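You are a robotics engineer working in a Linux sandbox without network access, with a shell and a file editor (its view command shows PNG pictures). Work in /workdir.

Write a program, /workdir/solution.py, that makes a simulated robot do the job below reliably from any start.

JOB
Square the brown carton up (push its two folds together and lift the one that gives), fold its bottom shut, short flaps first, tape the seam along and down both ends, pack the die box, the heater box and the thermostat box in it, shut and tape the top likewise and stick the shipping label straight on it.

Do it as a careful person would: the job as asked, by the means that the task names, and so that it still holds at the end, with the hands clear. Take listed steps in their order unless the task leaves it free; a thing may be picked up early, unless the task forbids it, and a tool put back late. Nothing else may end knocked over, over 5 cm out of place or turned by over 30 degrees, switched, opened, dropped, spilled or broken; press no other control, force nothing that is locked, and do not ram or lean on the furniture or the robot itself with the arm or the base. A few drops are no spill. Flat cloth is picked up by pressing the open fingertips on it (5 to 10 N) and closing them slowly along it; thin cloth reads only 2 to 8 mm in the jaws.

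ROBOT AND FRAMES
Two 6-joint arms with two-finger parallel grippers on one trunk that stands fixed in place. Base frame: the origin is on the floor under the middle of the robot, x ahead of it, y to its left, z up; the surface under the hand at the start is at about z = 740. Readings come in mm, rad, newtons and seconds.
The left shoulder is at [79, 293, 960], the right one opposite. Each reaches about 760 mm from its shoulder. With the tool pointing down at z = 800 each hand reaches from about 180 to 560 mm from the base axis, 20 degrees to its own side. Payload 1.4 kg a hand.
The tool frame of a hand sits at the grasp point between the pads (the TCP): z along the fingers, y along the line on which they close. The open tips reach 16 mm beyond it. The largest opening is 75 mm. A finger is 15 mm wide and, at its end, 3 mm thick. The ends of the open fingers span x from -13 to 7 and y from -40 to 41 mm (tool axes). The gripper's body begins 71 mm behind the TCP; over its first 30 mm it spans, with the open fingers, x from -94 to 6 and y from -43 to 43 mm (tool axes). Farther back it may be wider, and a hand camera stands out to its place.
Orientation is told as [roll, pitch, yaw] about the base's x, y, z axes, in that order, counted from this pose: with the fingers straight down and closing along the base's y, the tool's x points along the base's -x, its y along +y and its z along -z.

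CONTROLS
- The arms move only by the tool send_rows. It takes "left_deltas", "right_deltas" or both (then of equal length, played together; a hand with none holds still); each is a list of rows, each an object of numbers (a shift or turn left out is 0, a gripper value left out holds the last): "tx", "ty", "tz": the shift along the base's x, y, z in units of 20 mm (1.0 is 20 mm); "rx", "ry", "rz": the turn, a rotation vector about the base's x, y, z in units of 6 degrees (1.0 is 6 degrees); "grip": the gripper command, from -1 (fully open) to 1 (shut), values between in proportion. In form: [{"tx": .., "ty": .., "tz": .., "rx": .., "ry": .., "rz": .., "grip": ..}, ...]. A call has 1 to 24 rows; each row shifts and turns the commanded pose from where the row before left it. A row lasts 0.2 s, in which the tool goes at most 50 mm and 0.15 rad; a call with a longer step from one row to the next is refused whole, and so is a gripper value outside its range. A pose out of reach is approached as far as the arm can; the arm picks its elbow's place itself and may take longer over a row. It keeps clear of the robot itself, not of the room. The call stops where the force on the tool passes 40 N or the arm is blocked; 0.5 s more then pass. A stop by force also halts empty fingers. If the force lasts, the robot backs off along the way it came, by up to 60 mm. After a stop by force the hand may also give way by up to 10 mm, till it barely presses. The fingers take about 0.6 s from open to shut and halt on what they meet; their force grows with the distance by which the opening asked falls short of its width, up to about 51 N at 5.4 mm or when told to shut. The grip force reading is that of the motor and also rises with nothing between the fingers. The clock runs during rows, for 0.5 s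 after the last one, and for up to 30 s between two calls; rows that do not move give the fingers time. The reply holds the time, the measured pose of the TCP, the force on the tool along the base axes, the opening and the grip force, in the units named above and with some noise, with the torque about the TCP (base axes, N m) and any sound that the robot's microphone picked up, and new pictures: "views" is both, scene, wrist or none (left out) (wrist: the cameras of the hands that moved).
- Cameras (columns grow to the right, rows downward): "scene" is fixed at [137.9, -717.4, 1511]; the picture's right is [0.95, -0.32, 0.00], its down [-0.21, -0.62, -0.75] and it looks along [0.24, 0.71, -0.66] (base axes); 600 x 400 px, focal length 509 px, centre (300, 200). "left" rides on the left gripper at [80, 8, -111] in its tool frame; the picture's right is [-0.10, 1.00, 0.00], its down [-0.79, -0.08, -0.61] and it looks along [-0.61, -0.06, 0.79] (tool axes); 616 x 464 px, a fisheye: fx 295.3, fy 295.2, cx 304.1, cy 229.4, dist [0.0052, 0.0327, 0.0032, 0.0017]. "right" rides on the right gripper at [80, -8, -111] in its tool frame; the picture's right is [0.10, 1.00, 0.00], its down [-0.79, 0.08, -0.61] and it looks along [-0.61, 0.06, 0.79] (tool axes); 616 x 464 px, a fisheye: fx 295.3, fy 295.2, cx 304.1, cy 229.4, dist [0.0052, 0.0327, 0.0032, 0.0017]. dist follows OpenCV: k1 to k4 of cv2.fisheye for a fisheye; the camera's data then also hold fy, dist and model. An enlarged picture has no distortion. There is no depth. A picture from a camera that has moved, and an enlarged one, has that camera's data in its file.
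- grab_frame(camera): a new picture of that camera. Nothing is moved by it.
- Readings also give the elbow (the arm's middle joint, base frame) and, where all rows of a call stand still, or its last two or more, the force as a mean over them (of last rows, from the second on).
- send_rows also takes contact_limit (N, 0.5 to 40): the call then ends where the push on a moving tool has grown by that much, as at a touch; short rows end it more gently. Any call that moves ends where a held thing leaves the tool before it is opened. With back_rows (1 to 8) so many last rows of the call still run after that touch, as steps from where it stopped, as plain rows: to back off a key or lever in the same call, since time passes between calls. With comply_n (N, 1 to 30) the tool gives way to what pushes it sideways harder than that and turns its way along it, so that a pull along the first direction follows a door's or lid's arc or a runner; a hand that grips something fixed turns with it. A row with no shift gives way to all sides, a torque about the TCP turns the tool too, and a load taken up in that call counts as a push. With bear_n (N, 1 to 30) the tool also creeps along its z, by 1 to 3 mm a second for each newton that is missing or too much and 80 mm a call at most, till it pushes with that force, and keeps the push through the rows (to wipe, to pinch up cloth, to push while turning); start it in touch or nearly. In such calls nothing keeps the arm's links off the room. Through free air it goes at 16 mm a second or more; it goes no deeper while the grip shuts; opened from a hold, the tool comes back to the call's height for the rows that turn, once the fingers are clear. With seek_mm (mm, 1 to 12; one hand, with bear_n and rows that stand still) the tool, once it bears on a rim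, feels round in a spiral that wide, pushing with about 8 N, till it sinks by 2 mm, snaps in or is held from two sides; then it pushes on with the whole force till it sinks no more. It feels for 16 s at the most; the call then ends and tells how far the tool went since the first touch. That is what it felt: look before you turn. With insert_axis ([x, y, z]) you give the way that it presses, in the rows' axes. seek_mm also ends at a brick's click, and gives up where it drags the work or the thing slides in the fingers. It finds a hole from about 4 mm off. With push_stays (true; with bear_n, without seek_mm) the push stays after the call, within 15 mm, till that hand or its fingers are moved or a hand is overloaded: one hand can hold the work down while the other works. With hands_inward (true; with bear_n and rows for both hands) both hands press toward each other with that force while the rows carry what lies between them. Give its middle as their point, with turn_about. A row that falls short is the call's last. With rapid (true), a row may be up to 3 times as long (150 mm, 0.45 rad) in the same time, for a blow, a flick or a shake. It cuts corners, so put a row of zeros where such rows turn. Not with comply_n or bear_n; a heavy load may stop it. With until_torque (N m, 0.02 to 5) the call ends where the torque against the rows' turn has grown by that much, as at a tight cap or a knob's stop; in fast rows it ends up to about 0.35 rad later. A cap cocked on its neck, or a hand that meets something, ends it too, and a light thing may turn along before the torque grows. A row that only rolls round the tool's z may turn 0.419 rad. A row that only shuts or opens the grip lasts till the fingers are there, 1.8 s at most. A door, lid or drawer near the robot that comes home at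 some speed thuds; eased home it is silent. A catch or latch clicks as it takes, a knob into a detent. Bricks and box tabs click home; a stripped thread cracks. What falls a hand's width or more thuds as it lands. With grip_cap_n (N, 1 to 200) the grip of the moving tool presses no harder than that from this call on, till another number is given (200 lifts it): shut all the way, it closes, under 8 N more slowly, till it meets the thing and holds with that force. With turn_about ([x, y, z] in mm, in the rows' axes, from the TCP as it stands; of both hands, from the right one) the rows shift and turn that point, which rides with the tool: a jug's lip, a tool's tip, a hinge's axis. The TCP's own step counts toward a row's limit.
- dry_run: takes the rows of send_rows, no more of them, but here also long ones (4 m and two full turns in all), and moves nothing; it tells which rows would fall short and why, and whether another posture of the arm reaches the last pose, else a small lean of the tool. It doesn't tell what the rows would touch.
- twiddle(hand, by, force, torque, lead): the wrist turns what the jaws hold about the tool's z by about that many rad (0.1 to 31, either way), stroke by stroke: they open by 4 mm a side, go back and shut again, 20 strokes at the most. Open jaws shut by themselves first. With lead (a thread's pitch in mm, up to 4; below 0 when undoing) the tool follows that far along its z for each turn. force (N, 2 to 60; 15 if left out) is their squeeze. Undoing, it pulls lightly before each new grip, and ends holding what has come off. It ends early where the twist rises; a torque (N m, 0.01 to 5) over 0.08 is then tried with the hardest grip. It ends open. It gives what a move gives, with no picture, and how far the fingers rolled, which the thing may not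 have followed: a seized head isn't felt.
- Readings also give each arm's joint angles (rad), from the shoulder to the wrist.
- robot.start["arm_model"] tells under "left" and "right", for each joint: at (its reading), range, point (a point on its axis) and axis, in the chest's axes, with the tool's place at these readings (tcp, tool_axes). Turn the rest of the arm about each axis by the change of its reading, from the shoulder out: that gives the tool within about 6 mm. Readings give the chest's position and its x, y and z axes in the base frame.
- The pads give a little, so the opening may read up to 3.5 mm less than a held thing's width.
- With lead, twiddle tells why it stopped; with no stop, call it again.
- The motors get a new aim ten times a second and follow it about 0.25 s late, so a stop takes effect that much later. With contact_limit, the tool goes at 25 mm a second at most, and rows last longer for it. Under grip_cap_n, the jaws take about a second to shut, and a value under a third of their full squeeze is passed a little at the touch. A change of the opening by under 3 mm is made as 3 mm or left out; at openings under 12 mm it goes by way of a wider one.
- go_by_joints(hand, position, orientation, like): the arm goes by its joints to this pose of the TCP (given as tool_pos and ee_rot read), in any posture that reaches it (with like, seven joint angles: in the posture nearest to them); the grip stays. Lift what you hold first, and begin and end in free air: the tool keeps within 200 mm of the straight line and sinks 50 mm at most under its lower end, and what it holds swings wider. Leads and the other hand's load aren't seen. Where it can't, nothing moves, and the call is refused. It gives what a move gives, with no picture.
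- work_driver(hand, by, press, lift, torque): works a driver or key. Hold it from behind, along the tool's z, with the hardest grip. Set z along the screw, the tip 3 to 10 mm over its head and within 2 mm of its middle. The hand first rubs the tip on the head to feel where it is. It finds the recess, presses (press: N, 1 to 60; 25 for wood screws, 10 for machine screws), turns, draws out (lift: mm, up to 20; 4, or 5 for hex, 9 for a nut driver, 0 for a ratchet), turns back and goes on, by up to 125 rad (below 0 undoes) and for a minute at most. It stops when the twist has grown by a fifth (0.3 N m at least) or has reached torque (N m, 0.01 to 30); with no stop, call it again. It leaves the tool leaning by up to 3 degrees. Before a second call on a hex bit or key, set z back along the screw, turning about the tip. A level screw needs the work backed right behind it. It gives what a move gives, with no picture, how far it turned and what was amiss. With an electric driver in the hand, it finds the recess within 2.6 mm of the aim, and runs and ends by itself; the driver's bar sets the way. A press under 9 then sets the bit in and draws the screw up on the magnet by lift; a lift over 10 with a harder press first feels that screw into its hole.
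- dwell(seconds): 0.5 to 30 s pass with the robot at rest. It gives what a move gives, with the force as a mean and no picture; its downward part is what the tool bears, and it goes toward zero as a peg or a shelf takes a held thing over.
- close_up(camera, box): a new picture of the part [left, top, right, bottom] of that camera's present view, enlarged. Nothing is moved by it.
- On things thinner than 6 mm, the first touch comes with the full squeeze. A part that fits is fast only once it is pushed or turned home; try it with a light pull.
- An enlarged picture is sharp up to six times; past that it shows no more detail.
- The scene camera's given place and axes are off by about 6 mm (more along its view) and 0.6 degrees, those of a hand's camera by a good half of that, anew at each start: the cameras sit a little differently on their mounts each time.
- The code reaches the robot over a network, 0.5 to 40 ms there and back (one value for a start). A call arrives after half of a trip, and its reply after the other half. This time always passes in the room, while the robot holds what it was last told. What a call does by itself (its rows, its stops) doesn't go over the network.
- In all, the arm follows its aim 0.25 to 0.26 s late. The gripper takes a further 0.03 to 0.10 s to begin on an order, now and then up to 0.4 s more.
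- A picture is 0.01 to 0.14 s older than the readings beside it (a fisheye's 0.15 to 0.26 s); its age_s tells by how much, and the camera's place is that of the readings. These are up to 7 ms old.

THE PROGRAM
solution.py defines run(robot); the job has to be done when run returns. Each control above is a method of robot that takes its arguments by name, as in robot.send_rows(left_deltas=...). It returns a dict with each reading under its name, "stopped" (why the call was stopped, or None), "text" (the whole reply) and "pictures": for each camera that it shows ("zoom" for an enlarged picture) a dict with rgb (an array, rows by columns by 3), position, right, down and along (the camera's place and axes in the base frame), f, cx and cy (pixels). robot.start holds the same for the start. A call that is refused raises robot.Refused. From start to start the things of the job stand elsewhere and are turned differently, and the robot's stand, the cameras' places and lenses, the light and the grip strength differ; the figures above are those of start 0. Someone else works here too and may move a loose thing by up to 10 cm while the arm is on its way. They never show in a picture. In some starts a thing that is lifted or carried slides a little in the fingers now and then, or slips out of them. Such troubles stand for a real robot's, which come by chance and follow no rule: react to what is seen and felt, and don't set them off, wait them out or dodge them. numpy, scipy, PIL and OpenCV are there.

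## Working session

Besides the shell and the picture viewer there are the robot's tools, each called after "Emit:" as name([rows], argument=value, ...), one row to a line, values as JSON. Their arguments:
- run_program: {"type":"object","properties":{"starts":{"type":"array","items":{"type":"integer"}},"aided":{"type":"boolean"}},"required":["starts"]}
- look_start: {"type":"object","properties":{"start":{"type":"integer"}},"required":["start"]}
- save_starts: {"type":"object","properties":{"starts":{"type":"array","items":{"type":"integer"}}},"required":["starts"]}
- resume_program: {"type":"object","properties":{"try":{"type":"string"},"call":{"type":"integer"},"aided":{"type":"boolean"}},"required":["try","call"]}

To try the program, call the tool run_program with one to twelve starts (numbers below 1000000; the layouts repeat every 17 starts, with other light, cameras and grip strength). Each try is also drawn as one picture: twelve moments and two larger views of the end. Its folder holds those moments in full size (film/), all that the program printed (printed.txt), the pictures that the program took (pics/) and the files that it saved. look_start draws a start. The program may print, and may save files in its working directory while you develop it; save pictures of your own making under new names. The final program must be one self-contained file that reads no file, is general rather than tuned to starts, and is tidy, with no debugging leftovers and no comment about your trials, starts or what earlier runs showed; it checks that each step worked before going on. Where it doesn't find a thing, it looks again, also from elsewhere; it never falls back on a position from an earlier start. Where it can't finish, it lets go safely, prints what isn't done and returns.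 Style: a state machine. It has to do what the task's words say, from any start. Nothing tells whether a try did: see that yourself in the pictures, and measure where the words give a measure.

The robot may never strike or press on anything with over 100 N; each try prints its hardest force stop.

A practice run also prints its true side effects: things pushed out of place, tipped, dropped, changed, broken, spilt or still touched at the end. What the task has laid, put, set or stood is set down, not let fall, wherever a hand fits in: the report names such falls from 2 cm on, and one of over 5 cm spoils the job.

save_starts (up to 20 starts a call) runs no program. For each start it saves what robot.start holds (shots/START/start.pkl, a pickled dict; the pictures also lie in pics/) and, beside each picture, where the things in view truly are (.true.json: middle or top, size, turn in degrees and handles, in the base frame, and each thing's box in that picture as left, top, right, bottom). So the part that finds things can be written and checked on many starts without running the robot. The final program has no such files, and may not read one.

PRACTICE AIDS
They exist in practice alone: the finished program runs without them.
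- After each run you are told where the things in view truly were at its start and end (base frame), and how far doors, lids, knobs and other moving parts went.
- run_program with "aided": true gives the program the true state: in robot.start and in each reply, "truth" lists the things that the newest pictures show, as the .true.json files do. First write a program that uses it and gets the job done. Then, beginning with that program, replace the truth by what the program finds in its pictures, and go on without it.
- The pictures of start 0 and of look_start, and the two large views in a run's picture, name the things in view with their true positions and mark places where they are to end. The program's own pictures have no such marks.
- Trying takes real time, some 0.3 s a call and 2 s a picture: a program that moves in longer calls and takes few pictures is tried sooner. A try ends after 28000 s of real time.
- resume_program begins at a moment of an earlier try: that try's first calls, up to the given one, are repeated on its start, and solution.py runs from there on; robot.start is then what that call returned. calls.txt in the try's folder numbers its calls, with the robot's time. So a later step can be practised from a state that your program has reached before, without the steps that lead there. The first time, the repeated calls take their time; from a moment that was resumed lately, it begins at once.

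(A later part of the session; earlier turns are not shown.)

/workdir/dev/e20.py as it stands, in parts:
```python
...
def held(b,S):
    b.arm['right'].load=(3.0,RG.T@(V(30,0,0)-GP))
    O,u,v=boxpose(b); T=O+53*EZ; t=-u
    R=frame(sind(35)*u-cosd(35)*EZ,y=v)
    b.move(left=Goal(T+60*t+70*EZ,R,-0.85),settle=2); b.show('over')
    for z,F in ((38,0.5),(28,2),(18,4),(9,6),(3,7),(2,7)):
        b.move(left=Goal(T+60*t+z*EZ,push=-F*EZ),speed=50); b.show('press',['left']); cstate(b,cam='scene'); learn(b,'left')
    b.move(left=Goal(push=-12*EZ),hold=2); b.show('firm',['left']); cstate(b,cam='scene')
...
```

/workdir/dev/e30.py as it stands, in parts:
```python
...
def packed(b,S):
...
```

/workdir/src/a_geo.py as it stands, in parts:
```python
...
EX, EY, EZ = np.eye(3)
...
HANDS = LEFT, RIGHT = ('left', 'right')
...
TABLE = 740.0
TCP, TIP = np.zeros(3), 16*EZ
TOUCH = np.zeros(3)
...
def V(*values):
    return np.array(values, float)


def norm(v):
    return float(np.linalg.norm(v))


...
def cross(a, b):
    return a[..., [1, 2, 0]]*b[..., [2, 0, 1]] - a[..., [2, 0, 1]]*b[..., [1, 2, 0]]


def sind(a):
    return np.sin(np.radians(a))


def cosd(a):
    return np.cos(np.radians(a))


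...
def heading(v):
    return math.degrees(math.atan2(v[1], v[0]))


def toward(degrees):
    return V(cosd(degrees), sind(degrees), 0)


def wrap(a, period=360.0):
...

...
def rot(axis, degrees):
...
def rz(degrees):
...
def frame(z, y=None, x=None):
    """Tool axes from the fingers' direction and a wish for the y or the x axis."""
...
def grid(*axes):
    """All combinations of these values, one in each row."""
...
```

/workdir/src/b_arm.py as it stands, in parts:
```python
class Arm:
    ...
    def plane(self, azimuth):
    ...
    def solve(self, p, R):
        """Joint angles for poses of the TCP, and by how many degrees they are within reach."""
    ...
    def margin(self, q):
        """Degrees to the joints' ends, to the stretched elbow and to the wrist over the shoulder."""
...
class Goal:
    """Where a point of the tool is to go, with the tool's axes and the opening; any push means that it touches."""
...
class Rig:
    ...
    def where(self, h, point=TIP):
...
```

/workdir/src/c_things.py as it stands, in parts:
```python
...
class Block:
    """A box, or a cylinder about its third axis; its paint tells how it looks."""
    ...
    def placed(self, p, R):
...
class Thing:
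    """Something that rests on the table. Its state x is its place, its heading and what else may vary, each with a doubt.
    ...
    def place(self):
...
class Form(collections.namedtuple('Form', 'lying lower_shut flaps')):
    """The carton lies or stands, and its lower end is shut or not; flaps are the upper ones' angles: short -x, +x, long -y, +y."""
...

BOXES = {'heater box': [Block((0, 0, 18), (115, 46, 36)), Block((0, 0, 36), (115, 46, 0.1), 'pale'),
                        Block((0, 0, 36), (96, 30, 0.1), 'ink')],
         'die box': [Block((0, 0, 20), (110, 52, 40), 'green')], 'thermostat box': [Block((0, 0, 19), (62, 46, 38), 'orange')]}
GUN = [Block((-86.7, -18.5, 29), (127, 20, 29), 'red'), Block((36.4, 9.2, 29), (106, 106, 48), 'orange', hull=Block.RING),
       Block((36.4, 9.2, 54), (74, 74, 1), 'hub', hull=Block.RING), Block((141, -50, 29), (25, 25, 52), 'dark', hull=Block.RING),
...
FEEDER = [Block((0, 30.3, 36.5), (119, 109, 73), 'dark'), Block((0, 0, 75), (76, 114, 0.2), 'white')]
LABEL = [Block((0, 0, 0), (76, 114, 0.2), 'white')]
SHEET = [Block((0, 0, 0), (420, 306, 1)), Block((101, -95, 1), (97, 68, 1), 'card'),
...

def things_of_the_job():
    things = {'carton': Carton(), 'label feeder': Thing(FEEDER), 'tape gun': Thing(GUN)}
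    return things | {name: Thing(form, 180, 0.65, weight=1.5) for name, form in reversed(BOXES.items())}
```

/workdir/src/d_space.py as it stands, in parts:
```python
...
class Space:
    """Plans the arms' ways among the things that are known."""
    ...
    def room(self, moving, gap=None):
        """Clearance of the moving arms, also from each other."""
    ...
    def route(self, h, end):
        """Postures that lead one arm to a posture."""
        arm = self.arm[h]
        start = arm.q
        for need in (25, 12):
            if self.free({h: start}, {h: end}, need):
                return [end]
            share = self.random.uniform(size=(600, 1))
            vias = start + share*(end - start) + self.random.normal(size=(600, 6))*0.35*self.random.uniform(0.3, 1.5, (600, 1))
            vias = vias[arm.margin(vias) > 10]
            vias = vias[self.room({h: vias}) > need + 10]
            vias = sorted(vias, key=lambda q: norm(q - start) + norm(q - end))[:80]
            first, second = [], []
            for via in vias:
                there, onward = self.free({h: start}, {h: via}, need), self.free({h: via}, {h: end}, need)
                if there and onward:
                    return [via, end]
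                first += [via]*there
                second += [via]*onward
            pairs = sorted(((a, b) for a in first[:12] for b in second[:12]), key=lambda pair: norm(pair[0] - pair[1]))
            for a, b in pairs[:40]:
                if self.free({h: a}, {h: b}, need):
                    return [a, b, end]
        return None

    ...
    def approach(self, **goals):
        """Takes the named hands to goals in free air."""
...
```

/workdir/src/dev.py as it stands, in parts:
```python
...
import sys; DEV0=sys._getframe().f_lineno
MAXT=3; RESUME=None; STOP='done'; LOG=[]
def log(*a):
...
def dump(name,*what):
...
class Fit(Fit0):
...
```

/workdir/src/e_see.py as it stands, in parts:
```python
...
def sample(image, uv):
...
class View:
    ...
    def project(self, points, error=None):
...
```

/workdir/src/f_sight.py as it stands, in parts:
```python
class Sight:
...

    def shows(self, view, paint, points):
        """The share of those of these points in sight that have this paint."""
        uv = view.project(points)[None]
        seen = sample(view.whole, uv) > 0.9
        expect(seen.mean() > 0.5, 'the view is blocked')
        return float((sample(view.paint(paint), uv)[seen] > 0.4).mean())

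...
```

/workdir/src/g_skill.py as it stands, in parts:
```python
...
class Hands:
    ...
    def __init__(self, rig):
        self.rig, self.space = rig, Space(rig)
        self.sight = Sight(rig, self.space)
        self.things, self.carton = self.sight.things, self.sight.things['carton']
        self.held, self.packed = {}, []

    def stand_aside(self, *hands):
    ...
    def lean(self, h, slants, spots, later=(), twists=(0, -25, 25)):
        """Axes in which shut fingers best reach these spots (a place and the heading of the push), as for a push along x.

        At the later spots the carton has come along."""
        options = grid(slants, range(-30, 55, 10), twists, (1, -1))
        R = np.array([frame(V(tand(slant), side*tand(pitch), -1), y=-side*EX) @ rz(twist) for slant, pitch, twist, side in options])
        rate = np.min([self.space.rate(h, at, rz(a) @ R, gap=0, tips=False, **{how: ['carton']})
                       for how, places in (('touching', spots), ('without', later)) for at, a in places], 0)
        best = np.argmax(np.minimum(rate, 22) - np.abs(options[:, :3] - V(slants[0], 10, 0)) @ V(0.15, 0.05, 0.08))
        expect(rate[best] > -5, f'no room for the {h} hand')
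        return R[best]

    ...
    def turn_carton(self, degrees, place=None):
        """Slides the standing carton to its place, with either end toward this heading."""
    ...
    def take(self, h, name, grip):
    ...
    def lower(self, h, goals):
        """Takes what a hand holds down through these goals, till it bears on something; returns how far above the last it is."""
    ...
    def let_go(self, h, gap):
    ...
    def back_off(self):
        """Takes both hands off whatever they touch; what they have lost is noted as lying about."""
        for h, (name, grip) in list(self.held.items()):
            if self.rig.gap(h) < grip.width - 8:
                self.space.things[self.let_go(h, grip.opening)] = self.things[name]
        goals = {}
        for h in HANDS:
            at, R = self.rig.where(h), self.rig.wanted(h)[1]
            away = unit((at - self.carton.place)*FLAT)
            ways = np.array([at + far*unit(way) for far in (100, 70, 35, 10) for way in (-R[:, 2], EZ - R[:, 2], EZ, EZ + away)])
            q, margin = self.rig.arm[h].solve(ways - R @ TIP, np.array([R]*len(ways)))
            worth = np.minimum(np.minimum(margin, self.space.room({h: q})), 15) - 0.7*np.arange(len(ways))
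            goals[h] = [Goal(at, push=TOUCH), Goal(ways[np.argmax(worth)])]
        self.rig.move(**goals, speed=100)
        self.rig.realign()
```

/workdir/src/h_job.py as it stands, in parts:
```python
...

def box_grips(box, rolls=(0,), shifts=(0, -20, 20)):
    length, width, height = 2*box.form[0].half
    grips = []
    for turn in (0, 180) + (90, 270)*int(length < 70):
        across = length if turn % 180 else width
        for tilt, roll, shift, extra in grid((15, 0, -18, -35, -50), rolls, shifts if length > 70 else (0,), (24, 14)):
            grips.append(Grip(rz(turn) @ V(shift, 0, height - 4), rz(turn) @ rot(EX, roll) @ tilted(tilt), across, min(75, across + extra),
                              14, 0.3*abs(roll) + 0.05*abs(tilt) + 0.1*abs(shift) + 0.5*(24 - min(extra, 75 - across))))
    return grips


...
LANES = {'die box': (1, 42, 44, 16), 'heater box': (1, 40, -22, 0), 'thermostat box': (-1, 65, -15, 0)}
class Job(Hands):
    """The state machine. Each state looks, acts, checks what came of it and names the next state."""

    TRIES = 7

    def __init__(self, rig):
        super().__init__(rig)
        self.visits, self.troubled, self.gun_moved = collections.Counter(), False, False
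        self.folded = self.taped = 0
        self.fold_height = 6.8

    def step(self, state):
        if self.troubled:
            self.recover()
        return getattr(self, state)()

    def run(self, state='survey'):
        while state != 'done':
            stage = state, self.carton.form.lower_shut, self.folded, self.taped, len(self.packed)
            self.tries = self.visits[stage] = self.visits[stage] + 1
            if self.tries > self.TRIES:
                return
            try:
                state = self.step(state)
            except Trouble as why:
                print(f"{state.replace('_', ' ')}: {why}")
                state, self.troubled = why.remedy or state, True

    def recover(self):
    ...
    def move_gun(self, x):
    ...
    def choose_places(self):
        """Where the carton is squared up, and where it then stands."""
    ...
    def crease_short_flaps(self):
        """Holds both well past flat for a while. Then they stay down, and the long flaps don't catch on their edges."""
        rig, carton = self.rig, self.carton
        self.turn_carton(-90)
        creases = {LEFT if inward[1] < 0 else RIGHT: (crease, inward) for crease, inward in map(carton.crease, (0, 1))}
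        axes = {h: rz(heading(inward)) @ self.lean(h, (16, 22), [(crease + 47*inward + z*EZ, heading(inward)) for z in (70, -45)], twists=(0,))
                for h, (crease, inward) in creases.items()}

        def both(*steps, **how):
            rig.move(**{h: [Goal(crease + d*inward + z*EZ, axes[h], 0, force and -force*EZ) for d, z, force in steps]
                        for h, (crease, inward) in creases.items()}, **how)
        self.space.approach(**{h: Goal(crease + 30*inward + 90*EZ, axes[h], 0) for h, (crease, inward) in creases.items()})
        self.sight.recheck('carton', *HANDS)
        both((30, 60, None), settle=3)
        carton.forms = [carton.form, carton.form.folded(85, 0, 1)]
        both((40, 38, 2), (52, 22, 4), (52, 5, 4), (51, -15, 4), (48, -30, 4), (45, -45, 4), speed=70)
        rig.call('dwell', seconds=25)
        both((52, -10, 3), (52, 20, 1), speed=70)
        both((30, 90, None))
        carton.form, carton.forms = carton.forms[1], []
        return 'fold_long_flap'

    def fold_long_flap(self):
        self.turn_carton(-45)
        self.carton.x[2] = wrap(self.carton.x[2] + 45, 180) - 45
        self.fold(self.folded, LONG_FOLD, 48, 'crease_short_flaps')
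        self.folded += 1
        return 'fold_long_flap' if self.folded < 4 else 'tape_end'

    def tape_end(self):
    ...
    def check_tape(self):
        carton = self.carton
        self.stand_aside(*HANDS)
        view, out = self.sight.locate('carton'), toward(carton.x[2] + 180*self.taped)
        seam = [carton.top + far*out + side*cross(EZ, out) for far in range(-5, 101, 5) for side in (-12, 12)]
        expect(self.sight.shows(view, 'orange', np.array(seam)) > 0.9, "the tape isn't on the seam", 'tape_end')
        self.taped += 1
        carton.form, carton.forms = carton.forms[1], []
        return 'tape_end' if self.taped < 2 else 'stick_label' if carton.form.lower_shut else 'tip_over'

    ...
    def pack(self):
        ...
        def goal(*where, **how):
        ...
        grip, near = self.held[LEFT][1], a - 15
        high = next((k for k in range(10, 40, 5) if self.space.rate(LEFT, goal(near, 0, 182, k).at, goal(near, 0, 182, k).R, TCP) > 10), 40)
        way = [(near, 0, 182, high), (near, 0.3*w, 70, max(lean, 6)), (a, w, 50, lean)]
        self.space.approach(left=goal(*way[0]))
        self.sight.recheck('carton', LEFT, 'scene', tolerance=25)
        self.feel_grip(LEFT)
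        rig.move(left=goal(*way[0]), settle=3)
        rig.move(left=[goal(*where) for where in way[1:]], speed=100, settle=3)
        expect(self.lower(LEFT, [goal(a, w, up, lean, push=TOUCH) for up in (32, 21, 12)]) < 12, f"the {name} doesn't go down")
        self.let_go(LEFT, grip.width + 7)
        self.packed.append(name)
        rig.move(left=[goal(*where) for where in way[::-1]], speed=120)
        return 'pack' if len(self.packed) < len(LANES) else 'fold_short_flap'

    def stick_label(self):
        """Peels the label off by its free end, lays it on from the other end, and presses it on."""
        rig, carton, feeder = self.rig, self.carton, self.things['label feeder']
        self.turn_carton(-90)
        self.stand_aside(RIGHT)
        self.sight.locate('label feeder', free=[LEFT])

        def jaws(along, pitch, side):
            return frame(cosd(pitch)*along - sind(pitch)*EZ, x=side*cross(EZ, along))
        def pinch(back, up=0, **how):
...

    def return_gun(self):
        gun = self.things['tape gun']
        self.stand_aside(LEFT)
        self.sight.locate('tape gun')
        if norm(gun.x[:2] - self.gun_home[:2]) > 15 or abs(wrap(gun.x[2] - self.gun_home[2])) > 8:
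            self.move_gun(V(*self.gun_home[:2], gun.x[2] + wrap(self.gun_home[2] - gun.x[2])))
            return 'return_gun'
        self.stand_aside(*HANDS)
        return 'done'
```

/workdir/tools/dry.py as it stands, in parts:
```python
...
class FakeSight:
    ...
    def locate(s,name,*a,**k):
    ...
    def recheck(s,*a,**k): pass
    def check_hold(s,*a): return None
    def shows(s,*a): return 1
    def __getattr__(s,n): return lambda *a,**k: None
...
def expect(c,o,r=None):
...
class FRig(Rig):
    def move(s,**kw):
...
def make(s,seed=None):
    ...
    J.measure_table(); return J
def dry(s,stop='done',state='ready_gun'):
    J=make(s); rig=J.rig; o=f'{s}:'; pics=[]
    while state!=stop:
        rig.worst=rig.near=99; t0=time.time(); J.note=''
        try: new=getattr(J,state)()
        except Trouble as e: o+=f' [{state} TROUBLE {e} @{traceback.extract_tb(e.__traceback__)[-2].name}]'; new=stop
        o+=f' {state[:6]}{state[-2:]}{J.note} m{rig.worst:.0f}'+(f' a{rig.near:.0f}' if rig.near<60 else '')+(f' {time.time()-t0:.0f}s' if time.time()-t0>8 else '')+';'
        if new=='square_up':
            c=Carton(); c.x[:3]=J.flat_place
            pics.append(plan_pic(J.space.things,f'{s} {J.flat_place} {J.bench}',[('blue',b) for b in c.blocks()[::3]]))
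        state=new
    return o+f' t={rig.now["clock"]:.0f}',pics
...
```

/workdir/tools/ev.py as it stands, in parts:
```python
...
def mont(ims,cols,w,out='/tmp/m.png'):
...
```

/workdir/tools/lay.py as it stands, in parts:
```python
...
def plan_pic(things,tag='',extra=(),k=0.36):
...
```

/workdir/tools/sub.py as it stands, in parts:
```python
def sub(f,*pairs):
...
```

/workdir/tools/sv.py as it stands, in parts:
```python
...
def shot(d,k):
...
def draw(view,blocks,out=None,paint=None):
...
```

```bash
cd /workdir && cat tools/sub.py && python3 - <<'EOF'
exec(open('tools/sub.py').read())
s=open('src/h_job.py').read()
a=s.index("    def stick_label(self):"); b=s.index("    def return_gun(self):")
new='''    def pinch(self, pitch, back, up=0, **how):
        """The jaws at the label's free end on the feeder."""
        feeder = self.things['label feeder']
        along = feeder.axes[:, 1]
        return Goal(feeder.place - (47 + back)*along + (75 + up)*EZ, jaws(along, pitch, *self.label_hold), **how)

    def label_place(self):
        """The middle of the label on the carton, beside the seam as on the leaflet, and the way along it."""
        along = toward(wrap(self.carton.x[2] + 75, 180) - 75)
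        return self.carton.top + 27*cross(along, EZ), along

    def laying(self, slope, back=0, up=0, off=0, **how):
        """The jaws while the label's far end lies on the carton, and the rest of it slopes up to them."""
        middle, along = self.label_place()
        return Goal(middle + off + (57 - back)*along - 101*(cosd(slope)*along - sind(slope)*EZ) + up*EZ, jaws(along, 32, *self.label_hold), **how)

    def plan_label(self):
        """Chooses how the jaws hold the label; returns their pitch at the feeder, and the carton's heading."""
        def rate(goal, *ways):
            at, R = map(np.array, zip(*((goal(*way).at, goal(*way).R) for way in ways)))
            return min(15, self.space.rate(LEFT, at, R, gap=26, touching=['carton', 'label feeder']).min())
        carton, before, options = self.carton, self.carton.x.copy(), []
        for self.label_hold in map(tuple, grid((1, -1), range(-36, 37, 12))):
            taken, pitch = max((rate(self.pinch, (pitch, 0), (pitch, 40), (pitch, 0, 130)) - 0.3*abs(pitch - 30), pitch) for pitch in range(20, 49, 4))
            for yaw in (-90, -78, -66, -54):
                carton.x[:3] = *self.bench, yaw
                laid = rate(self.laying, (46, 0, 35), (8,), (8, 110, 70))
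                options.append((min(taken, laid) + 0.2*(taken + laid) - 0.2*abs(self.label_hold[1]) - 0.02*abs(yaw + 90), self.label_hold, pitch, yaw))
        carton.x, (_, self.label_hold, pitch, yaw) = before, max(options)
        return pitch, yaw

    def peel_label(self):
        """Turns the carton so that the label can be laid on it, and peels the label off by its free end."""
        rig = self.rig
        self.sight.locate('label feeder')
        pitch, yaw = self.plan_label()
        self.turn_carton(yaw)
        self.stand_aside(RIGHT)
        self.space.approach(left=self.pinch(pitch, 40, gap=26))
        self.sight.recheck('label feeder', LEFT, 'scene')
        rig.move(left=self.pinch(pitch, 28), settle=2)
        rig.move(left=self.pinch(pitch, 0), speed=50, settle=2)
        rig.move(left=Goal(gap=0, push=TOUCH), hold=4, cap=200)
        rig.move(left=[self.pinch(pitch, 0, up) for up in (75, 130)], speed=50)
        return 'lay_label'

    def lay_label(self):
        """Lays the label on from its far end; the right hand pins it while the left one comes off the glue, and presses it on."""
        rig, side, swivel = self.rig, *self.label_hold
        sheet = np.array([(x, y, z) for x in (-24, 24) for z in (45, 80, 110) for y in (-0.25*z, 0, 0.25*z)])
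        rig.arm[LEFT].held = np.column_stack([TIP + (sheet - TIP) @ rot(EY, swivel), np.full(len(sheet), 16)])
        self.sight.locate('carton')
        self.space.approach(left=self.laying(46, 0, 35))
        self.sight.recheck('carton', 'scene', LEFT, tolerance=25)
        rig.move(left=self.laying(46, 0, 20), settle=2)
        off = self.check_peel()
        middle, along = self.label_place()
        axes = rz(heading(-along)) @ self.lean(RIGHT, (24, 32), [(middle + far*along + up*EZ, heading(-along)) for far in (36, -38) for up in (0, 60)])

        def dab(far):
            rig.move(right=Goal(middle + far*along + 20*EZ, axes, 0))
            rig.move(right=[Goal(middle + far*along, push=-force*EZ) for force in (1, 8)], speed=40, hold=2)
        rig.arm[LEFT].held = np.zeros((0, 4))
        try:
            rig.move(left=[self.laying(slope, off=off) for slope in (44, 35, 25, 15, 10)], speed=40)
            self.space.approach(right=Goal(middle + 36*along + 60*EZ, axes, 0))
            dab(36)
        finally:
            rig.move(left=Goal(gap=22, push=TOUCH), hold=3)
        rig.move(left=[self.laying(8, back, off=off, push=TOUCH) for back in (4, 50)], speed=25)
        rig.move(left=self.laying(8, 110, 70), speed=100)
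        for far in (36, 0, -40):
            if far < 36:
                dab(far)
            rig.move(right=Goal(middle + far*along + 20*EZ), speed=80)
        return 'check_label'

    def check_peel(self):
        """Looks whether the label hangs from the jaws; returns by how much they must go aside for it to come to its place."""
        _, along = self.label_place()
        across, down = cross(along, EZ), cosd(45)*along - sind(45)*EZ
        middle = self.rig.where(LEFT) + 47*down
        seen = self.sight.check_hold(LEFT, LABEL, middle, np.column_stack([across, down, cross(across, down)]), (6, 2, 5, 8, 4, 1.5), 'scene')
        if seen is not None:
            return (middle - seen[0]) @ across*across
        feeder = self.things['label feeder']
        spots = feeder.place + grid((-30, -25, 25, 30), range(-10, 50, 10), (75,)) @ feeder.axes.T
        expect(self.sight.shows(self.sight.take('scene', spots), 'white', spots) < 0.4, "the label hasn't come off", 'peel_label')
        return 0*across

    def check_label(self):
        self.stand_aside(*HANDS)
        view = self.sight.locate('carton')
        middle, along = self.label_place()
        label = Thing([part.placed((middle[2] - TABLE)*EZ, rz(-90)) for part in LABEL])
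        label.x = V(*middle[:2], heading(along))
        fit = Fit([view], [label], self.sight.bias, self.sight.spread)
        expect(fit.match > 0.6, "the label doesn't lie flat on the carton", 'lay_label')
        if abs(fit.states[0][2] - label.x[2]) < 6:
            self.done.add('stick the label on straight')
        return 'return_gun'

'''
open('src/h_job.py','w').write(s[:a]+new+s[b:])
sub('h_job.py',("'stick_label' if","'peel_label' if"),
('''def box_grips(''','''def jaws(along, pitch, side, swivel):
    """Tool axes for pinching a sheet that runs along a level way but dips by pitch; the hand may swivel in the sheet's plane."""
    return frame(cosd(pitch)*along - sind(pitch)*EZ, x=side*cross(EZ, along)) @ rot(EY, swivel)


def box_grips('''),
('''    TRIES = 7

''','''    TRIES = 7
    STEPS = ('square the carton up', 'fold the bottom shut', 'tape the bottom', 'pack the boxes', 'shut the top', 'tape the top',
             'stick the label on straight')

'''),
('''        self.fold_height = 6.8
''','''        self.fold_height, self.label_hold, self.done = 6.8, (1, 0), set()
'''),
('''        while state != 'done':
            stage = state, self.carton.form.lower_shut, self.folded, self.taped, len(self.packed)
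            self.tries = self.visits[stage] = self.visits[stage] + 1
            if self.tries > self.TRIES:
                return
            try:
                state = self.step(state)
            except Trouble as why:
                print(f"{state.replace('_', ' ')}: {why}")
                state, self.troubled = why.remedy or state, True
''','''        while state != 'end':
            stage = state, self.carton.form.lower_shut, self.folded, self.taped, len(self.packed)
            self.tries = self.visits[stage] = self.visits[stage] + 1
            if self.tries > self.TRIES:
                state = {'return_gun': 'withdraw', 'withdraw': 'end'}.get(state, 'return_gun')
                continue
            try:
                state = self.step(state)
            except Trouble as why:
                print(f"{state.replace('_', ' ')}: {why}")
                state, self.troubled = why.remedy or state, True
        left = [step for step in self.STEPS if step not in self.done] + ['put the tape gun back']*self.gun_moved
        print('Not done: ' + ', '.join(left) if left else 'The job is done.')
'''),
('''        self.stand_aside(LEFT)
        self.sight.locate('tape gun')
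        if norm(gun.x[:2] - self.gun_home[:2]) > 15 or abs(wrap(gun.x[2] - self.gun_home[2])) > 8:
            self.move_gun(V(*self.gun_home[:2], gun.x[2] + wrap(self.gun_home[2] - gun.x[2])))
            return 'return_gun'
        self.stand_aside(*HANDS)
        return 'done'
''','''        if self.gun_moved:
            self.sight.locate('tape gun')
            if norm(gun.x[:2] - self.gun_home[:2]) > 15 or abs(wrap(gun.x[2] - self.gun_home[2])) > 8:
                self.move_gun(V(*self.gun_home[:2], gun.x[2] + wrap(self.gun_home[2] - gun.x[2])))
                return 'return_gun'
        self.gun_moved = False
        return 'withdraw'

    def withdraw(self):
        """Takes the hands clear of everything."""
        self.stand_aside(*HANDS)
        self.rig.move(**{h: Goal(gap=75) for h in HANDS}, hold=3, cap=200)
        return 'end'
'''),
("""        self.folded = self.taped = 0
        return 'pack' if""","""        self.folded = self.taped = 0
        self.done.add('square the carton up')
        return 'pack' if"""),
("""        carton.form, carton.forms = carton.forms[1], []
        return 'tape_end' if self.taped < 2 else 'peel_label' if carton.form.lower_shut else 'tip_over'
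""","""        carton.form, carton.forms = carton.forms[1], []
        if self.taped < 2:
            return 'tape_end'
        self.done.add('tape the top' if carton.form.lower_shut else 'tape the bottom')
        return 'peel_label' if carton.form.lower_shut else 'tip_over'
"""),
("""        return 'fold_long_flap' if self.folded < 4 else 'tape_end'
""","""        if self.folded < 4:
            return 'fold_long_flap'
        self.done.add('shut the top' if self.carton.form.lower_shut else 'fold the bottom shut')
        return 'tape_end'
"""),
("""        return 'pack' if len(self.packed) < len(LANES) else 'fold_short_flap'
""","""        if len(self.packed) < len(LANES):
            return 'pack'
        self.done.add('pack the boxes')
        return 'fold_short_flap'
"""))
sub('c_things.py',("LABEL = [Block((0, 0, 0), (76, 114, 0.2), 'white')]","LABEL = [Block((0, 0, 0), (76, 114, 0.2), 'pale')]"))
sub('dev.py',("STOP='done'","STOP='end'"),("return 'done'","return 'end'"))
EOF
sed -i "s/stop='done'/stop='end'/" tools/dry.py; sed -i "s/    def shows(s,\*a): return 1/    def shows(s,v,p,*a): return p=='orange'/" tools/dry.py; cat mk.sh; cat src/z_run.py
```

```text
def sub(f,*pairs):
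    f='/workdir/src/'+f; s=open(f).read()
    for a,b in pairs:
        assert s.count(a)==1,(a,s.count(a)); s=s.replace(a,b)
    open(f,'w').write(s)
#!/bin/bash
# ./mk.sh [dev|final] ; CK=glob STOP=state X=extra.py
cd /workdir
cat src/[a-y]_*.py > solution.py
if [ "$1" = final ]; then cat src/z_run.py >> solution.py; else
cat src/dev.py >> solution.py
[ -n "$X" ] && cat $X >> solution.py
[ -n "$PY" ] && echo "$PY" >> solution.py
[ -n "$STOP" ] && echo "STOP='$STOP'" >> solution.py
if [ -n "$CK" ]; then f=$(ls $CK); echo "RESUME = '$(base64 -w0 $f)'" >> solution.py; echo $f; fi
fi
python3 -m py_compile solution.py
def run(robot):
    Job(Rig(robot)).run()
```

```bash
cd /workdir && python3 - <<'EOF'
exec(open('tools/sub.py').read())
sub('h_job.py',
("""        rig, side, swivel = self.rig, *self.label_hold
        sheet = np.array([(x, y, z) for x in (-24, 24) for z in (45, 80, 110) for y in (-0.25*z, 0, 0.25*z)])
        rig.arm[LEFT].held = np.column_stack([TIP + (sheet - TIP) @ rot(EY, swivel), np.full(len(sheet), 16)])
        self.sight.locate('carton')
""","""        rig = self.rig
        self.sight.locate('carton')
"""),
("""        rig.move(left=[self.pinch(pitch, 0, up) for up in (75, 130)], speed=50)
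""","""        rig.move(left=[self.pinch(pitch, 0, up) for up in (75, 130)], speed=50)
        sheet = np.array([(x, y, z) for x in (-24, 24) for z in (30, 65, 95) for y in (-0.3*z, 0, 0.3*z)])
        rig.arm[LEFT].held = np.column_stack([TIP + sheet @ rot(EY, self.label_hold[1]), np.full(len(sheet), 16)])
"""),
("""        rig = self.rig
        self.sight.locate('label feeder')
""","""        rig = self.rig
        rig.arm[LEFT].held = np.zeros((0, 4))
        self.sight.locate('label feeder')
"""))
sub('g_skill.py',("        self.held, self.packed = {}, []","        self.held, self.packed, self.tries = {}, [], 1"),
("expect(rate[best] > -5, f'no room","expect(rate[best] > -5*self.tries, f'no room"))
EOF
cat > tools/t_label.py <<'EOF'
exec(open('/workdir/tools/dry.py').read().rsplit("if __name__",1)[0])
def one(s):
    J=make(s); rig=J.rig; rig.worst=rig.near=99; J.choose_places()
    for n in BOXES: J.space.things.pop(n,None)
    c=J.carton; c.form=Form(False,True,Form.SHUT); c.x[:4]=(*J.bench,-45,90); J.things['tape gun'].x=J.things['tape gun'].x+V(0,-60,0)
    t=time.time(); pl=J.plan_label(); o=f'{s}: {pl} {V(*J.label_hold)} {time.time()-t:.1f}s'; state='peel_label'
    while state!='check_label':
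        rig.worst=rig.near=99; J.note=''
        try: new=getattr(J,state)()
        except Trouble as e: o+=f' [{state} TROUBLE {e} @{traceback.extract_tb(e.__traceback__)[-2].name}]'; break
        o+=f' {state}{J.note} m{rig.worst:.0f} a{rig.near:.0f};'; state=new
    return o
for o in Pool(2).imap(one,range(17)): print(o)
EOF
python3 tools/t_label.py
```

```text
0: (32, -90) [-1.  0.] 0.6s peel_label m20 a99; lay_label m35 a68;
1: (40, -90) [-1.  0.] 0.6s peel_label m18 a99; lay_label m34 a68;
2: (48, -90) [ -1. -24.] 0.6s peel_label m17 a99; lay_label m38 a67;
3: (32, -66) [1. 0.] 0.6s peel_label m27 a99; lay_label m20 a68;
4: (32, -66) [1. 0.] 0.5s peel_label m37 a99; lay_label m19 a68;
5: (36, -66) [ 1. 12.] 0.6s peel_label m16 a99; lay_label m20 a68;
6: (32, -66) [1. 0.] 0.6s peel_label m35 a99; lay_label m17 a68;
7: (32, -90) [-1.  0.] 0.6s peel_label m17 a99; lay_label m35 a68;
8: (32, -90) [-1.  0.] 0.6s peel_label m21 a99; lay_label m34 a68;
9: (32, -66) [1. 0.] 0.6s peel_label m24 a99; lay_label m20 a68;
10: (32, -54) [  1. -12.] 0.6s peel_label m39 a99; lay_label m21 a67;
11: (36, -66) [1. 0.] 0.6s peel_label m16 a99; lay_label m20 a68;
12: (32, -66) [1. 0.] 0.6s peel_label m17 a99; lay_label m19 a68;
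13: (32, -90) [-1.  0.] 0.6s peel_label m27 a99; lay_label m34 a68;
14: (32, -90) [-1.  0.] 0.6s peel_label m17 a99; lay_label m35 a68;
15: (32, -66) [1. 0.] 0.6s peel_label m23 a99; lay_label m20 a68;
16: (32, -66) [1. 0.] 0.5s peel_label m29 a99; lay_label m20 a68;
```

```bash
cd /workdir && python3 tools/dry.py 12 8 | cut -c1-900; cat > tools/t12.py <<'EOF'
exec(open('/workdir/tools/dry.py').read().rsplit("if __name__",1)[0])
P=[]
for s in (12,8):
    J=make(s); rig=J.rig; state='ready_gun'; P.append(plan_pic(J.space.things,f'{s} start'))
    while state!='end':
        rig.worst=rig.near=99
        try: state=getattr(J,state)()
        except Trouble as e:
            print(s,state,e,[f'{f.name}:{f.lineno}' for f in traceback.extract_tb(e.__traceback__)]); break
    print({n:t.x.round() for n,t in J.things.items()}, J.held.keys(), np.degrees(rig.arm[LEFT].q).round(), J.space.room({LEFT:rig.arm[LEFT].q}))
    P.append(plan_pic(J.space.things,f'{s} end')); pickle.dump({n:t.x for n,t in J.things.items()},open(f'/tmp/x{s}.pkl','wb'))
mont(P,2,600)
EOF
python3 tools/t12.py
```

```text
12: ready_un m32; make_rom m99; squareup m23; squareup m99; stand_up m24; fold_sap m19; fold_sap m23; creaseps m29; fold_lap m30; fold_lap m32; tape_end m28 a47; check_pe m90; tape_end m24 a47; check_pe m90; tip_over m21; stand_up m29; packck di(c2) m21; [pack TROUBLE no free way for the left arm @approach] packck di(c0) m26; t=448
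8: ready_un m28; make_rom di(c1) m45; make_rom m99; squareup m21; squareup m99; stand_up m26; fold_sap m16; fold_sap m27; creaseps m27; fold_lap m27; fold_lap m33; tape_end m28 a46; check_pe m90; tape_end m28 a46; check_pe m90; tip_over m21; stand_up m29; packck di(c0) m13; packck he(c0) m13; [pack TROUBLE no way to take the thermostat box @pack] packck m99; t=489
12 pack no free way for the left arm ['<module>:7', 'pack:466', 'approach:99', 'travel:90']
{'carton': array([ 388.,  -64., -137.,   90.,    0.,    0.,    0.,    0.]), 'label feeder': array([510., 245., -90.]), 'tape gun': array([ 429., -503.,   45.]), 'thermostat box': array([305., 233., 179.]), 'die box': array([400., 200.,  60.]), 'heater box': array([336., 335., 151.])} dict_keys(['left']) [ 28.  30. 114.  36. 105. -92.] 17.220250683659437
8 pack no way to take the thermostat box ['<module>:7', 'pack:454', 'expect:17']
{'carton': array([ 397.,  -55., -137.,   90.,    0.,    0.,    0.,    0.]), 'label feeder': array([587., 185., -90.]), 'tape gun': array([ 451., -508.,   45.]), 'thermostat box': array([645.,  18., 116.]), 'die box': array([ 380.,  300., -165.]), 'heater box': array([411., 180.,  82.])} dict_keys([]) [ 53.  43.  54.  75. 106. -84.] 46.375121048568516
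```

View /tmp/m.png

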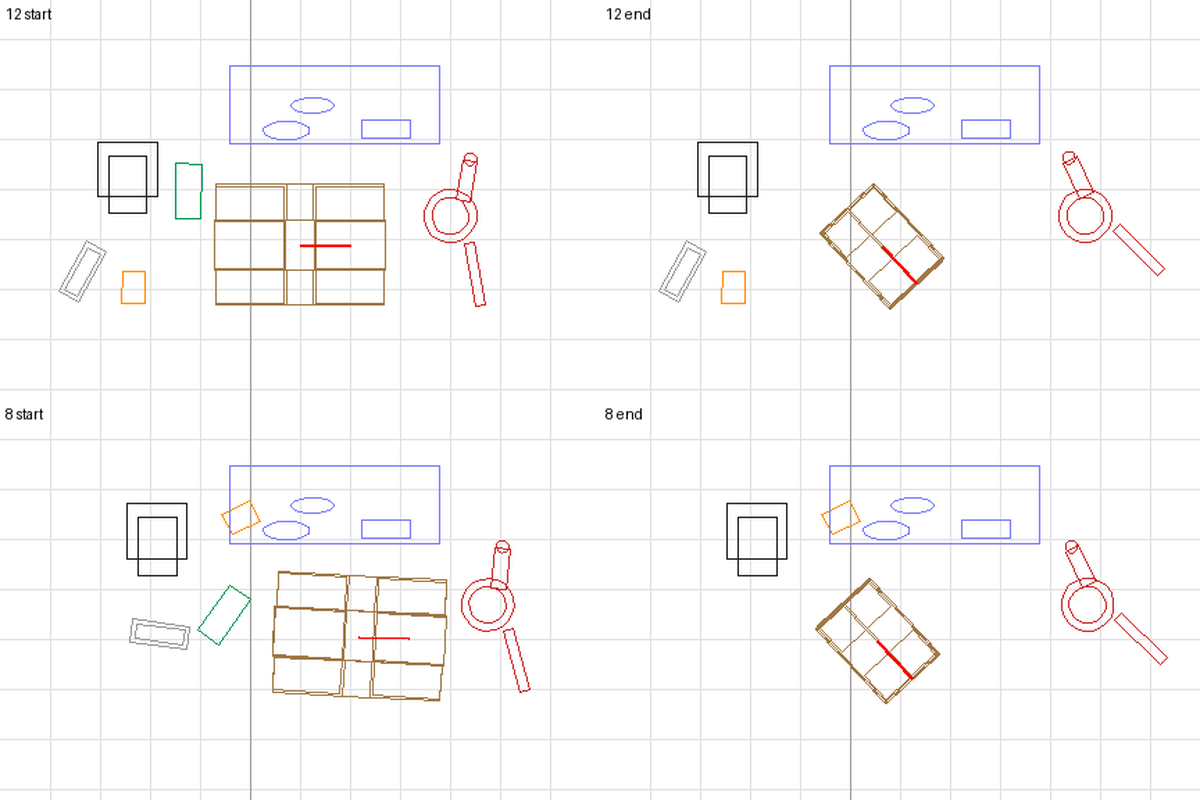

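```bash
cd /workdir && cat > tools/t12.py <<'EOF'
exec(open('/workdir/tools/dry.py').read().rsplit("if __name__",1)[0])
r0=Space.route
def route(s,h,end):
    t=time.time(); w=r0(s,h,end)
    if w is None or len(w)>1: print(h,'route',w and len(w),'%.1fs'%(time.time()-t),np.degrees(s.arm[h].q).round(),np.degrees(end).round(),s.room({h:s.arm[h].q}).round(),s.room({h:end}).round())
    return w
Space.route=route
for s in (12,):
    J=make(s); rig=J.rig; state='ready_gun'
    while state!='end':
        rig.worst=rig.near=99
        try: state=getattr(J,state)()
        except Trouble as e:
            print(s,state,e,[f'{f.name}:{f.lineno}' for f in traceback.extract_tb(e.__traceback__)]); break
EOF
python3 tools/t12.py
```

```text
right route 2 0.2s [-34.  40.  82.  56.  85. -79.] [ -4.  22. 115.  34.  77.  -4.] 39.0 62.0
right route 2 0.2s [ 36.  14. 103.  52. 125.  27.] [  3.  -4. 142.   9.  48. -21.] 30.0 13.0
left route 2 0.1s [32. 15. 88. 51. 69. 34.] [39. 25. 67. 64. 92. 36.] 24.0 27.0
right route 2 0.2s [ -3.  23.  83.  51.  48. -31.] [ 15. -15. 112.  59.  89.  63.] 54.0 28.0
left route 2 0.1s [ 48.   3. 108.  36.  90.  72.] [29. 37. 62. 40. 52.  8.] 63.0 27.0
right route 2 0.3s [-55.  52.  86.  48.  58.  79.] [  5.   6.  71.  49.  65. -35.] 26.0 33.0
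right route 2 0.6s [ 23.   0.  62.  60.  80. -24.] [-55.  52.  86.  49.  58.  79.] 50.0 29.0
right route 2 0.5s [-55.  52.  86.  48.  58.  79.] [  5.   6.  71.  49.  65. -35.] 26.0 57.0
right route 2 0.4s [ 23.   0.  62.  60.  80. -24.] [-55.  52.  86.  49.  58.  79.] 96.0 29.0
left route 2 0.1s [30. 23. 85. 47. 67. 32.] [ 32.  21. 108.  26.  69.  34.] 74.0 22.0
right route 2 0.1s [ -8.  17.  91.  67.  57. -10.] [ -9.  15. 114.  47.  57. -11.] 74.0 22.0
left route 2 0.2s [ 32.  17. 100.  37.  69.  34.] [ 32.  19. 104.  24.  74.  31.] 31.0 21.0
right route 2 0.1s [ -9.  11. 106.  59.  57. -11.] [ -8.  20. 100.  54.  57.  -9.] 31.0 22.0
right route 2 0.4s [ 15. -19. 142.  27.  74.  45.] [-40.   0.  60.  60.  90.  45.] 21.0 175.0
left route 2 0.2s [22. 49. 54. 60. 58. -6.] [ 27.  25. 113.  10. 105.  22.] 20.0 25.0
left route 2 1.4s [ 25.  36. 105.   7. 103.  20.] [ 26.  28. 114.  36. 125.  85.] 22.0 15.0
left route None 2.7s [ 28.  30. 114.  36. 105. -92.] [ 54.  43.  52.  76. 106. -83.] 17.0 30.0
12 pack no free way for the left arm ['<module>:12', 'pack:466', 'approach:99', 'travel:90']
```

```bash
cd /workdir && python3 - <<'EOF'
exec(open('tools/sub.py').read())
sub('d_space.py',
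("""        start = arm.q
        for need in (25, 12):
""","""        start = arm.q
        lifted = np.array([arm.solve(p + up*EZ, R)[0] for p, R in map(arm.pose, (start, end)) for up in (50, 100, 160, 230)])
        for need in (25, 12):
"""),
("""            vias = vias[arm.margin(vias) > 10]
            vias = vias[self.room({h: vias}) > need + 10]
            vias = sorted(vias, key=lambda q: norm(q - start) + norm(q - end))[:80]
            first, second = [], []
            for via in vias:
""","""            vias = np.vstack([lifted, sorted(vias, key=lambda q: norm(q - start) + norm(q - end))])
            vias = vias[arm.margin(vias) > 10]
            first, second = [], []
            for via in vias[self.room({h: vias}) > need + 10][:80]:
"""))
EOF
python3 tools/t12.py | tail -12
```

```text
left route 2 0.1s [44. 42. 55. 74. 74. 87.] [22. 49. 54. 60. 58. -6.] 47.0 4.0
right route 2 0.6s [-40.   0.  60.  60.  90.  45.] [  8. -13. 141.  32.  65.  66.] 175.0 21.0
left route 2 0.2s [ 32.  19. 104.  24.  74.  31.] [39. 25. 84. 48. 92. 36.] 21.0 28.0
right route 2 0.1s [-10.  30.  90.  66.  59.  13.] [-8. 19. 96. 61. 56. -9.] 21.0 29.0
right route 2 0.1s [ -2.  35.  79.  55.  51. -32.] [ 12. -13. 126.  43.  86.  56.] 59.0 29.0
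left route 2 0.1s [ 48.   7. 120.  20.  90.  72.] [29. 43. 64. 41. 54. 10.] 51.0 28.0
right route 2 0.5s [-55.  52.  86.  48.  58.  79.] [  5.   0.  93.  32.  65. -35.] 26.0 39.0
right route 2 0.5s [ 23.  -9.  89.  42.  80. -24.] [-55.  52.  86.  49.  58.  79.] 50.0 29.0
right route 2 0.4s [-55.  52.  86.  48.  58.  79.] [  5.   0.  93.  32.  65. -35.] 26.0 59.0
right route 2 0.3s [ 23.  -9.  89.  42.  80. -24.] [-55.  52.  86.  49.  58.  79.] 96.0 29.0
left route 2 0.2s [ 37.  12. 113.  24.  78.  52.] [ 25.  24. 160. -59. 111. -76.] 63.0 28.0
left route 2 0.2s [ 22.  -5. 143. -14. 108. -78.] [ 55.  14. 120. -12.  81. -96.] 39.0 17.0Traceback (most recent call last):
    m, n = a.shape[-2:]
    ^^^^
ValueError: not enough values to unpack (expected 2, got 0)

During handling of the above exception, another exception occurred:

Traceback (most recent call last):
  File "/workdir/tools/t12.py", line 12, in <module>
    try: state=getattr(J,state)()
               ~~~~~~~~~~~~~~~~^^
  File "<string>", line 577, in check_label
  File "<string>", line 163, in __init__
numpy.linalg.LinAlgError: 0-dimensional array given. Array must be at least two-dimensional
```

```bash
cd /workdir && python3 - <<'EOF'
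exec(open('tools/sub.py').read())
sub('c_things.py',
("""BOXES = {'heater box': [Block((0, 0, 18), (115, 46, 36)), Block((0, 0, 36), (115, 46, 0.1), 'pale'),
                        Block((0, 0, 36), (96, 30, 0.1), 'ink')],
         'die box': [Block((0, 0, 20), (110, 52, 40), 'green')], 'thermostat box': [Block((0, 0, 19), (62, 46, 38), 'orange')]}
""","""BOXES = {'heater box': ('white', 115, 46, 36), 'die box': ('green', 110, 52, 40), 'thermostat box': ('orange', 62, 46, 38)}
"""),
("""def things_of_the_job():""",'''def box_forms(name):
    """A box as it stands, and as it may lie after a fall. The white one is known by its top and the print on that."""
    paint, a, b, c = BOXES[name]
    return [[Block((0, 0, z/2), (x, y, z), paint)] if paint != 'white' else
            [Block((0, 0, z/2), (x, y, z)), Block((0, 0, z), (x, y, 0.1), 'pale'), Block((0, 0, z), (x - 19, y - 16, 0.1), 'ink')]
            for x, y, z in ((a, b, c), (a, c, b), (b, c, a)) if z < 80]


def things_of_the_job():'''),
("{name: Thing(form, 180, 0.65, weight=1.5) for name, form in reversed(BOXES.items())}","{name: Thing(box_forms(name)[0], 180, 0.65, weight=1.5) for name in reversed(BOXES)}"))
sub('g_skill.py',
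("""                self.space.things[self.let_go(h, grip.opening)] = self.things[name]
""","""                self.space.things[self.let_go(h, grip.opening)] = self.things[name]
                self.things[name].forms = box_forms(name) if name in BOXES else []
"""))
sub('f_sight.py',
("""    def shows(self""",'''    def measure(self, view, thing):
        """The state of a thing that is about where it should be; None if it doesn't show there."""
        fit = Fit([view], [thing], self.bias, self.spread)
        return fit.states[0] if fit.match > 0.6 and fit.matched > 12 else None

    def shows(self'''))
sub('h_job.py',
("""        fit = Fit([view], [label], self.sight.bias, self.sight.spread)
        expect(fit.match > 0.6, "the label doesn't lie flat on the carton", 'lay_label')
        if abs(fit.states[0][2] - label.x[2]) < 6:
""","""        seen = self.sight.measure(view, label)
        expect(seen is not None, "the label doesn't lie flat on the carton", 'lay_label')
        if abs(seen[2] - label.x[2]) < 6:
"""),
("""        self.stand_aside(RIGHT)
        self.sight.locate(name, free=[LEFT])
""","""        self.stand_aside(RIGHT)
        if box.forms and self.is_inside(name):
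            return self.note_packed(name)
        self.sight.locate(name, free=[LEFT])
"""),
("""        expect(self.lower(LEFT, [goal(a, w, up, lean, push=TOUCH) for up in (32, 21, 12)]) < 12, f"the {name} doesn't go down")
        self.let_go(LEFT, grip.width + 7)
        self.packed.append(name)
        rig.move(left=[goal(*where) for where in way[::-1]], speed=120)
        if len(self.packed) < len(LANES):
""",'''        short = self.lower(LEFT, [goal(a, w, up, lean, push=TOUCH) for up in (32, 21, 12)])
        expect(short < (12 if self.tries < 4 else 40), f"the {name} doesn't go down")
        self.let_go(LEFT, grip.width + 7)
        box.forms = box_forms(name)
        rig.move(left=[goal(*where) for where in way[::-1]], speed=120)
        expect(self.is_inside(name), f"the {name} doesn't show in the carton")
        return self.note_packed(name)

    def is_inside(self, name):
        """Looks into the carton for a box."""
        carton = self.carton
        self.space.approach(left=self.look_in())
        floor = carton.place + grid(range(-85, 86, 5), range(-55, 56, 5), (45,)) @ carton.axes.T
        return self.sight.shows(self.sight.take(LEFT), BOXES[name][0], floor) > 0.04

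    def note_packed(self, name):
        self.space.things.pop(name, None)
        self.packed.append(name)
        if len(self.packed) < len(LANES):
'''))
EOF
sed -i "s/    def shows(s,v,p,\*a): return p=='orange'/    def shows(s,v,p,pts): return p!='white' or len(pts)>100\n    def measure(s,v,t): return t.x/" tools/dry.py
grep -n "pic#" runs/078_start1/log.txt | sed -n '112,128p' | cut -c1-40; grep -n -A28 '=== pack' runs/078_start1/log.txt | tail -30 | cut -c1-130
```

```text
634:[515] pic#112 scene C[342,-1,792]y45
637:[517] pic#113 left C[342,-1,792]y45t
646:[526] pic#114 left C[342,-1,792]y45t
647:[527] pic#115 scene C[342,-1,792]y45
658:[536] pic#116 scene C[341,0,792]y45t
662:[539] pic#117 left C[341,0,792]y45t9
663:[540] pic#118 right C[341,0,792]y45t
674:[550] pic#119 scene C[348,-123,792]y
678:[553] pic#120 left C[348,-123,792]y8
679:[554] pic#121 right C[348,-123,792]y
688:[561] pic#122 scene C[348,-123,792]y
691:[563] pic#123 left C[348,-123,792]y8
692:[564] pic#124 right C[348,-123,792]y
702:[572] pic#125 scene C[348,-123,792]y
705:[574] pic#126 left C[348,-123,792]y8
706:[575] pic#127 right C[348,-123,792]y
715:[583] pic#128 scene C[347,-123,792]y
629-[512] t797 leave:1456<put:1450<move_box:1648<pack:1911 | l [400 221 850] e[0 1.5 1.7] r0 F[-0 -0 -2] g70
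630:=== pack call 512 t797
631-[513] pic#111 scene C[342,-1,792]y45t90 fb=90 kb=90 lb=90 rb=90
632-   LOCATE carton x=[ 393.  -52. -134.   91.    0.    0.   -0.    0.] err=[ 0.1 -1.   0.6]
633-[514] t800 make_way:697<locate:1135<pack:1908 | l [387 214 996] e[ 4.7 -1.6 3.8] r1 F[ 1 -1 -0] g70
634-[515] pic#112 scene C[342,-1,792]y45t90 fb=90 kb=90 rb=90
635-   LOCATE thermostat box x=[400. 222.  90.] err=[-1.9  0.6 -0.3]
636-[516] t802 grasp:1387<take:1404<pack:1913 | l [397 209 827] e[-3.1 1.2 -1.8] r1 F[-2 1 0] g70
637-[517] pic#113 left C[342,-1,792]y45t90 fb=90 kb=90 lb=90 rb=90
638-   RECHECK thermostat box x=[402. 220.  90.] err=[ 0.3 -0.6 -0.4] m1.00 s1.00 n42
639-[519] t804 grasp:1389<take:1404<pack:1913 | l [405 212 806] e[ 2.6 -1 0.4] r1 F[-2 2 1] g70
640-[520] t805 grasp:1389<take:1404<pack:1913 | l [404 212 807] e[ 1.3 -0.8 0.7] r0 F[ 1 -1 0] g70
641-[520] t805 grasp:1389<take:1404<pack:1913 | l [404 212 807] e[ 1.3 -0.8 0.7] r0 F[ 1 -1 0] g70
642-[521] t806 grasp:1390<take:1404<pack:1913 | l [403 222 778] e[0.5 1.4 1.2] r0 F[-1 -0 1] g70
643-[522] t810 grasp:1391<take:1404<pack:1913 | l [403 226 760] e[ 0.5 1.8 -1.5] r0 F[-0 -1 4] g45
644-[523] t812 take:1405<pack:1913 | l [405 222 806] e[ 2.9 -0.4 5.1] r1 F[-1 -1 -2] g45
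645-[525] t821 pack:1923 | l [354 -91 949] e[ 2.9 -1.2 -0.7] r1 F[-3 3 -2] g45
646-[526] pic#114 left C[342,-1,792]y45t90 fb=90 kb=90 lb=90 lw=89
647-[527] pic#115 scene C[342,-1,792]y45t90 fb=90 kb=90 lb=90 lw=89
648-   RECHECK carton x=[ 393.  -53. -134.   91.    0.    0.   -0.   -0.] err=[ 0.3 -1.7  0.8] m0.98 s0.66 n212
649-[528] t822 pack:1926 | l [354 -86 965] e[ 1.1 -0.5 0.4] r1 F[ 1 -0 -1] g45
650-[529] t825 pack:1927 | l [335 -91 835] e[-0.6 -0.9 1.5] r0 F[-4 2 -0] g45
651-[530] t826 lower:1431<pack:1928 | l [337 -92 821] e[ 1.4 -2 5.8] r1 F[-0 -0 0] g45
652-[531] t827 lower:1431<pack:1928 | l [338 -93 810] e[ 2.1 -2.3 5.6] r0 F[1 0 1] g45
653-[532] t828 lower:1431<pack:1928 | l [337 -92 802] e[ 1.4 -2.1 6 ] r0 F[-0 0 0] g45
654-[533] t829 lower:1431<pack:1928 | l [338 -92 796] e[ 1.8 -2.2 0.9] r1 F[ 1 -1 1] g45
655-[534] t830 let_go:1441<pack:1929 | l [334 -95 778] e[ 1.1 -1.8 -2.1] r1 F[-1 0 1] g53
656-[535] t833 pack:1931 | l [356 -81 959] e[ 3.5 4.1 -5.7] r1 F[-0 0 -1] g53
657-=== fold_short_flap call 535 t833
658-[536] pic#116 scene C[341,0,792]y45t90 fb=90 kb=90 lb=90 lw=89
```

```bash
cd /workdir && cat > tools/t_in.py <<'EOF'
exec(open('/workdir/tools/sv.py').read())
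d='runs/078_start1'; ims=[]
for k in (114,115,116,117,118):
    job,v=shot(d,k); ims.append(draw(v,None)); c=job.carton
    for z in (25,45):
        floor=c.place+grid(range(-85,86,5),range(-55,56,5),(z,))@c.axes.T; uv=v.project(floor)[None]; seen=sample(v.whole,uv)>0.9
        print(k,z,'seen %.2f'%seen.mean(),{p:round(float((sample(v.paint(p),uv)[seen]>0.4).mean()),3) for p in ('green','white','orange')})
    for q in uv[0][::7]: cv2.circle(ims[-1],(round(q[0]),round(q[1])),1,(0,0,255),-1)
sheet(ims)
EOF
python3 tools/t_in.py
```

```text
114 25 seen 0.31 {'green': 0.0, 'white': 0.0, 'orange': 0.431}
114 45 seen 0.29 {'green': 0.0, 'white': 0.0, 'orange': 0.468}
115 25 seen 0.57 {'green': 0.354, 'white': 0.0, 'orange': 0.117}
115 45 seen 0.55 {'green': 0.385, 'white': 0.0, 'orange': 0.152}
116 25 seen 0.78 {'green': 0.264, 'white': 0.0, 'orange': 0.149}
116 45 seen 0.75 {'green': 0.28, 'white': 0.0, 'orange': 0.139}
117 25 seen 0.99 {'green': 0.0, 'white': 0.014, 'orange': 0.028}
117 45 seen 1.00 {'green': 0.0, 'white': 0.01, 'orange': 0.035}
118 25 seen 1.00 {'green': 0.0, 'white': 0.004, 'orange': 0.019}
118 45 seen 1.00 {'green': 0.016, 'white': 0.001, 'orange': 0.0}
```

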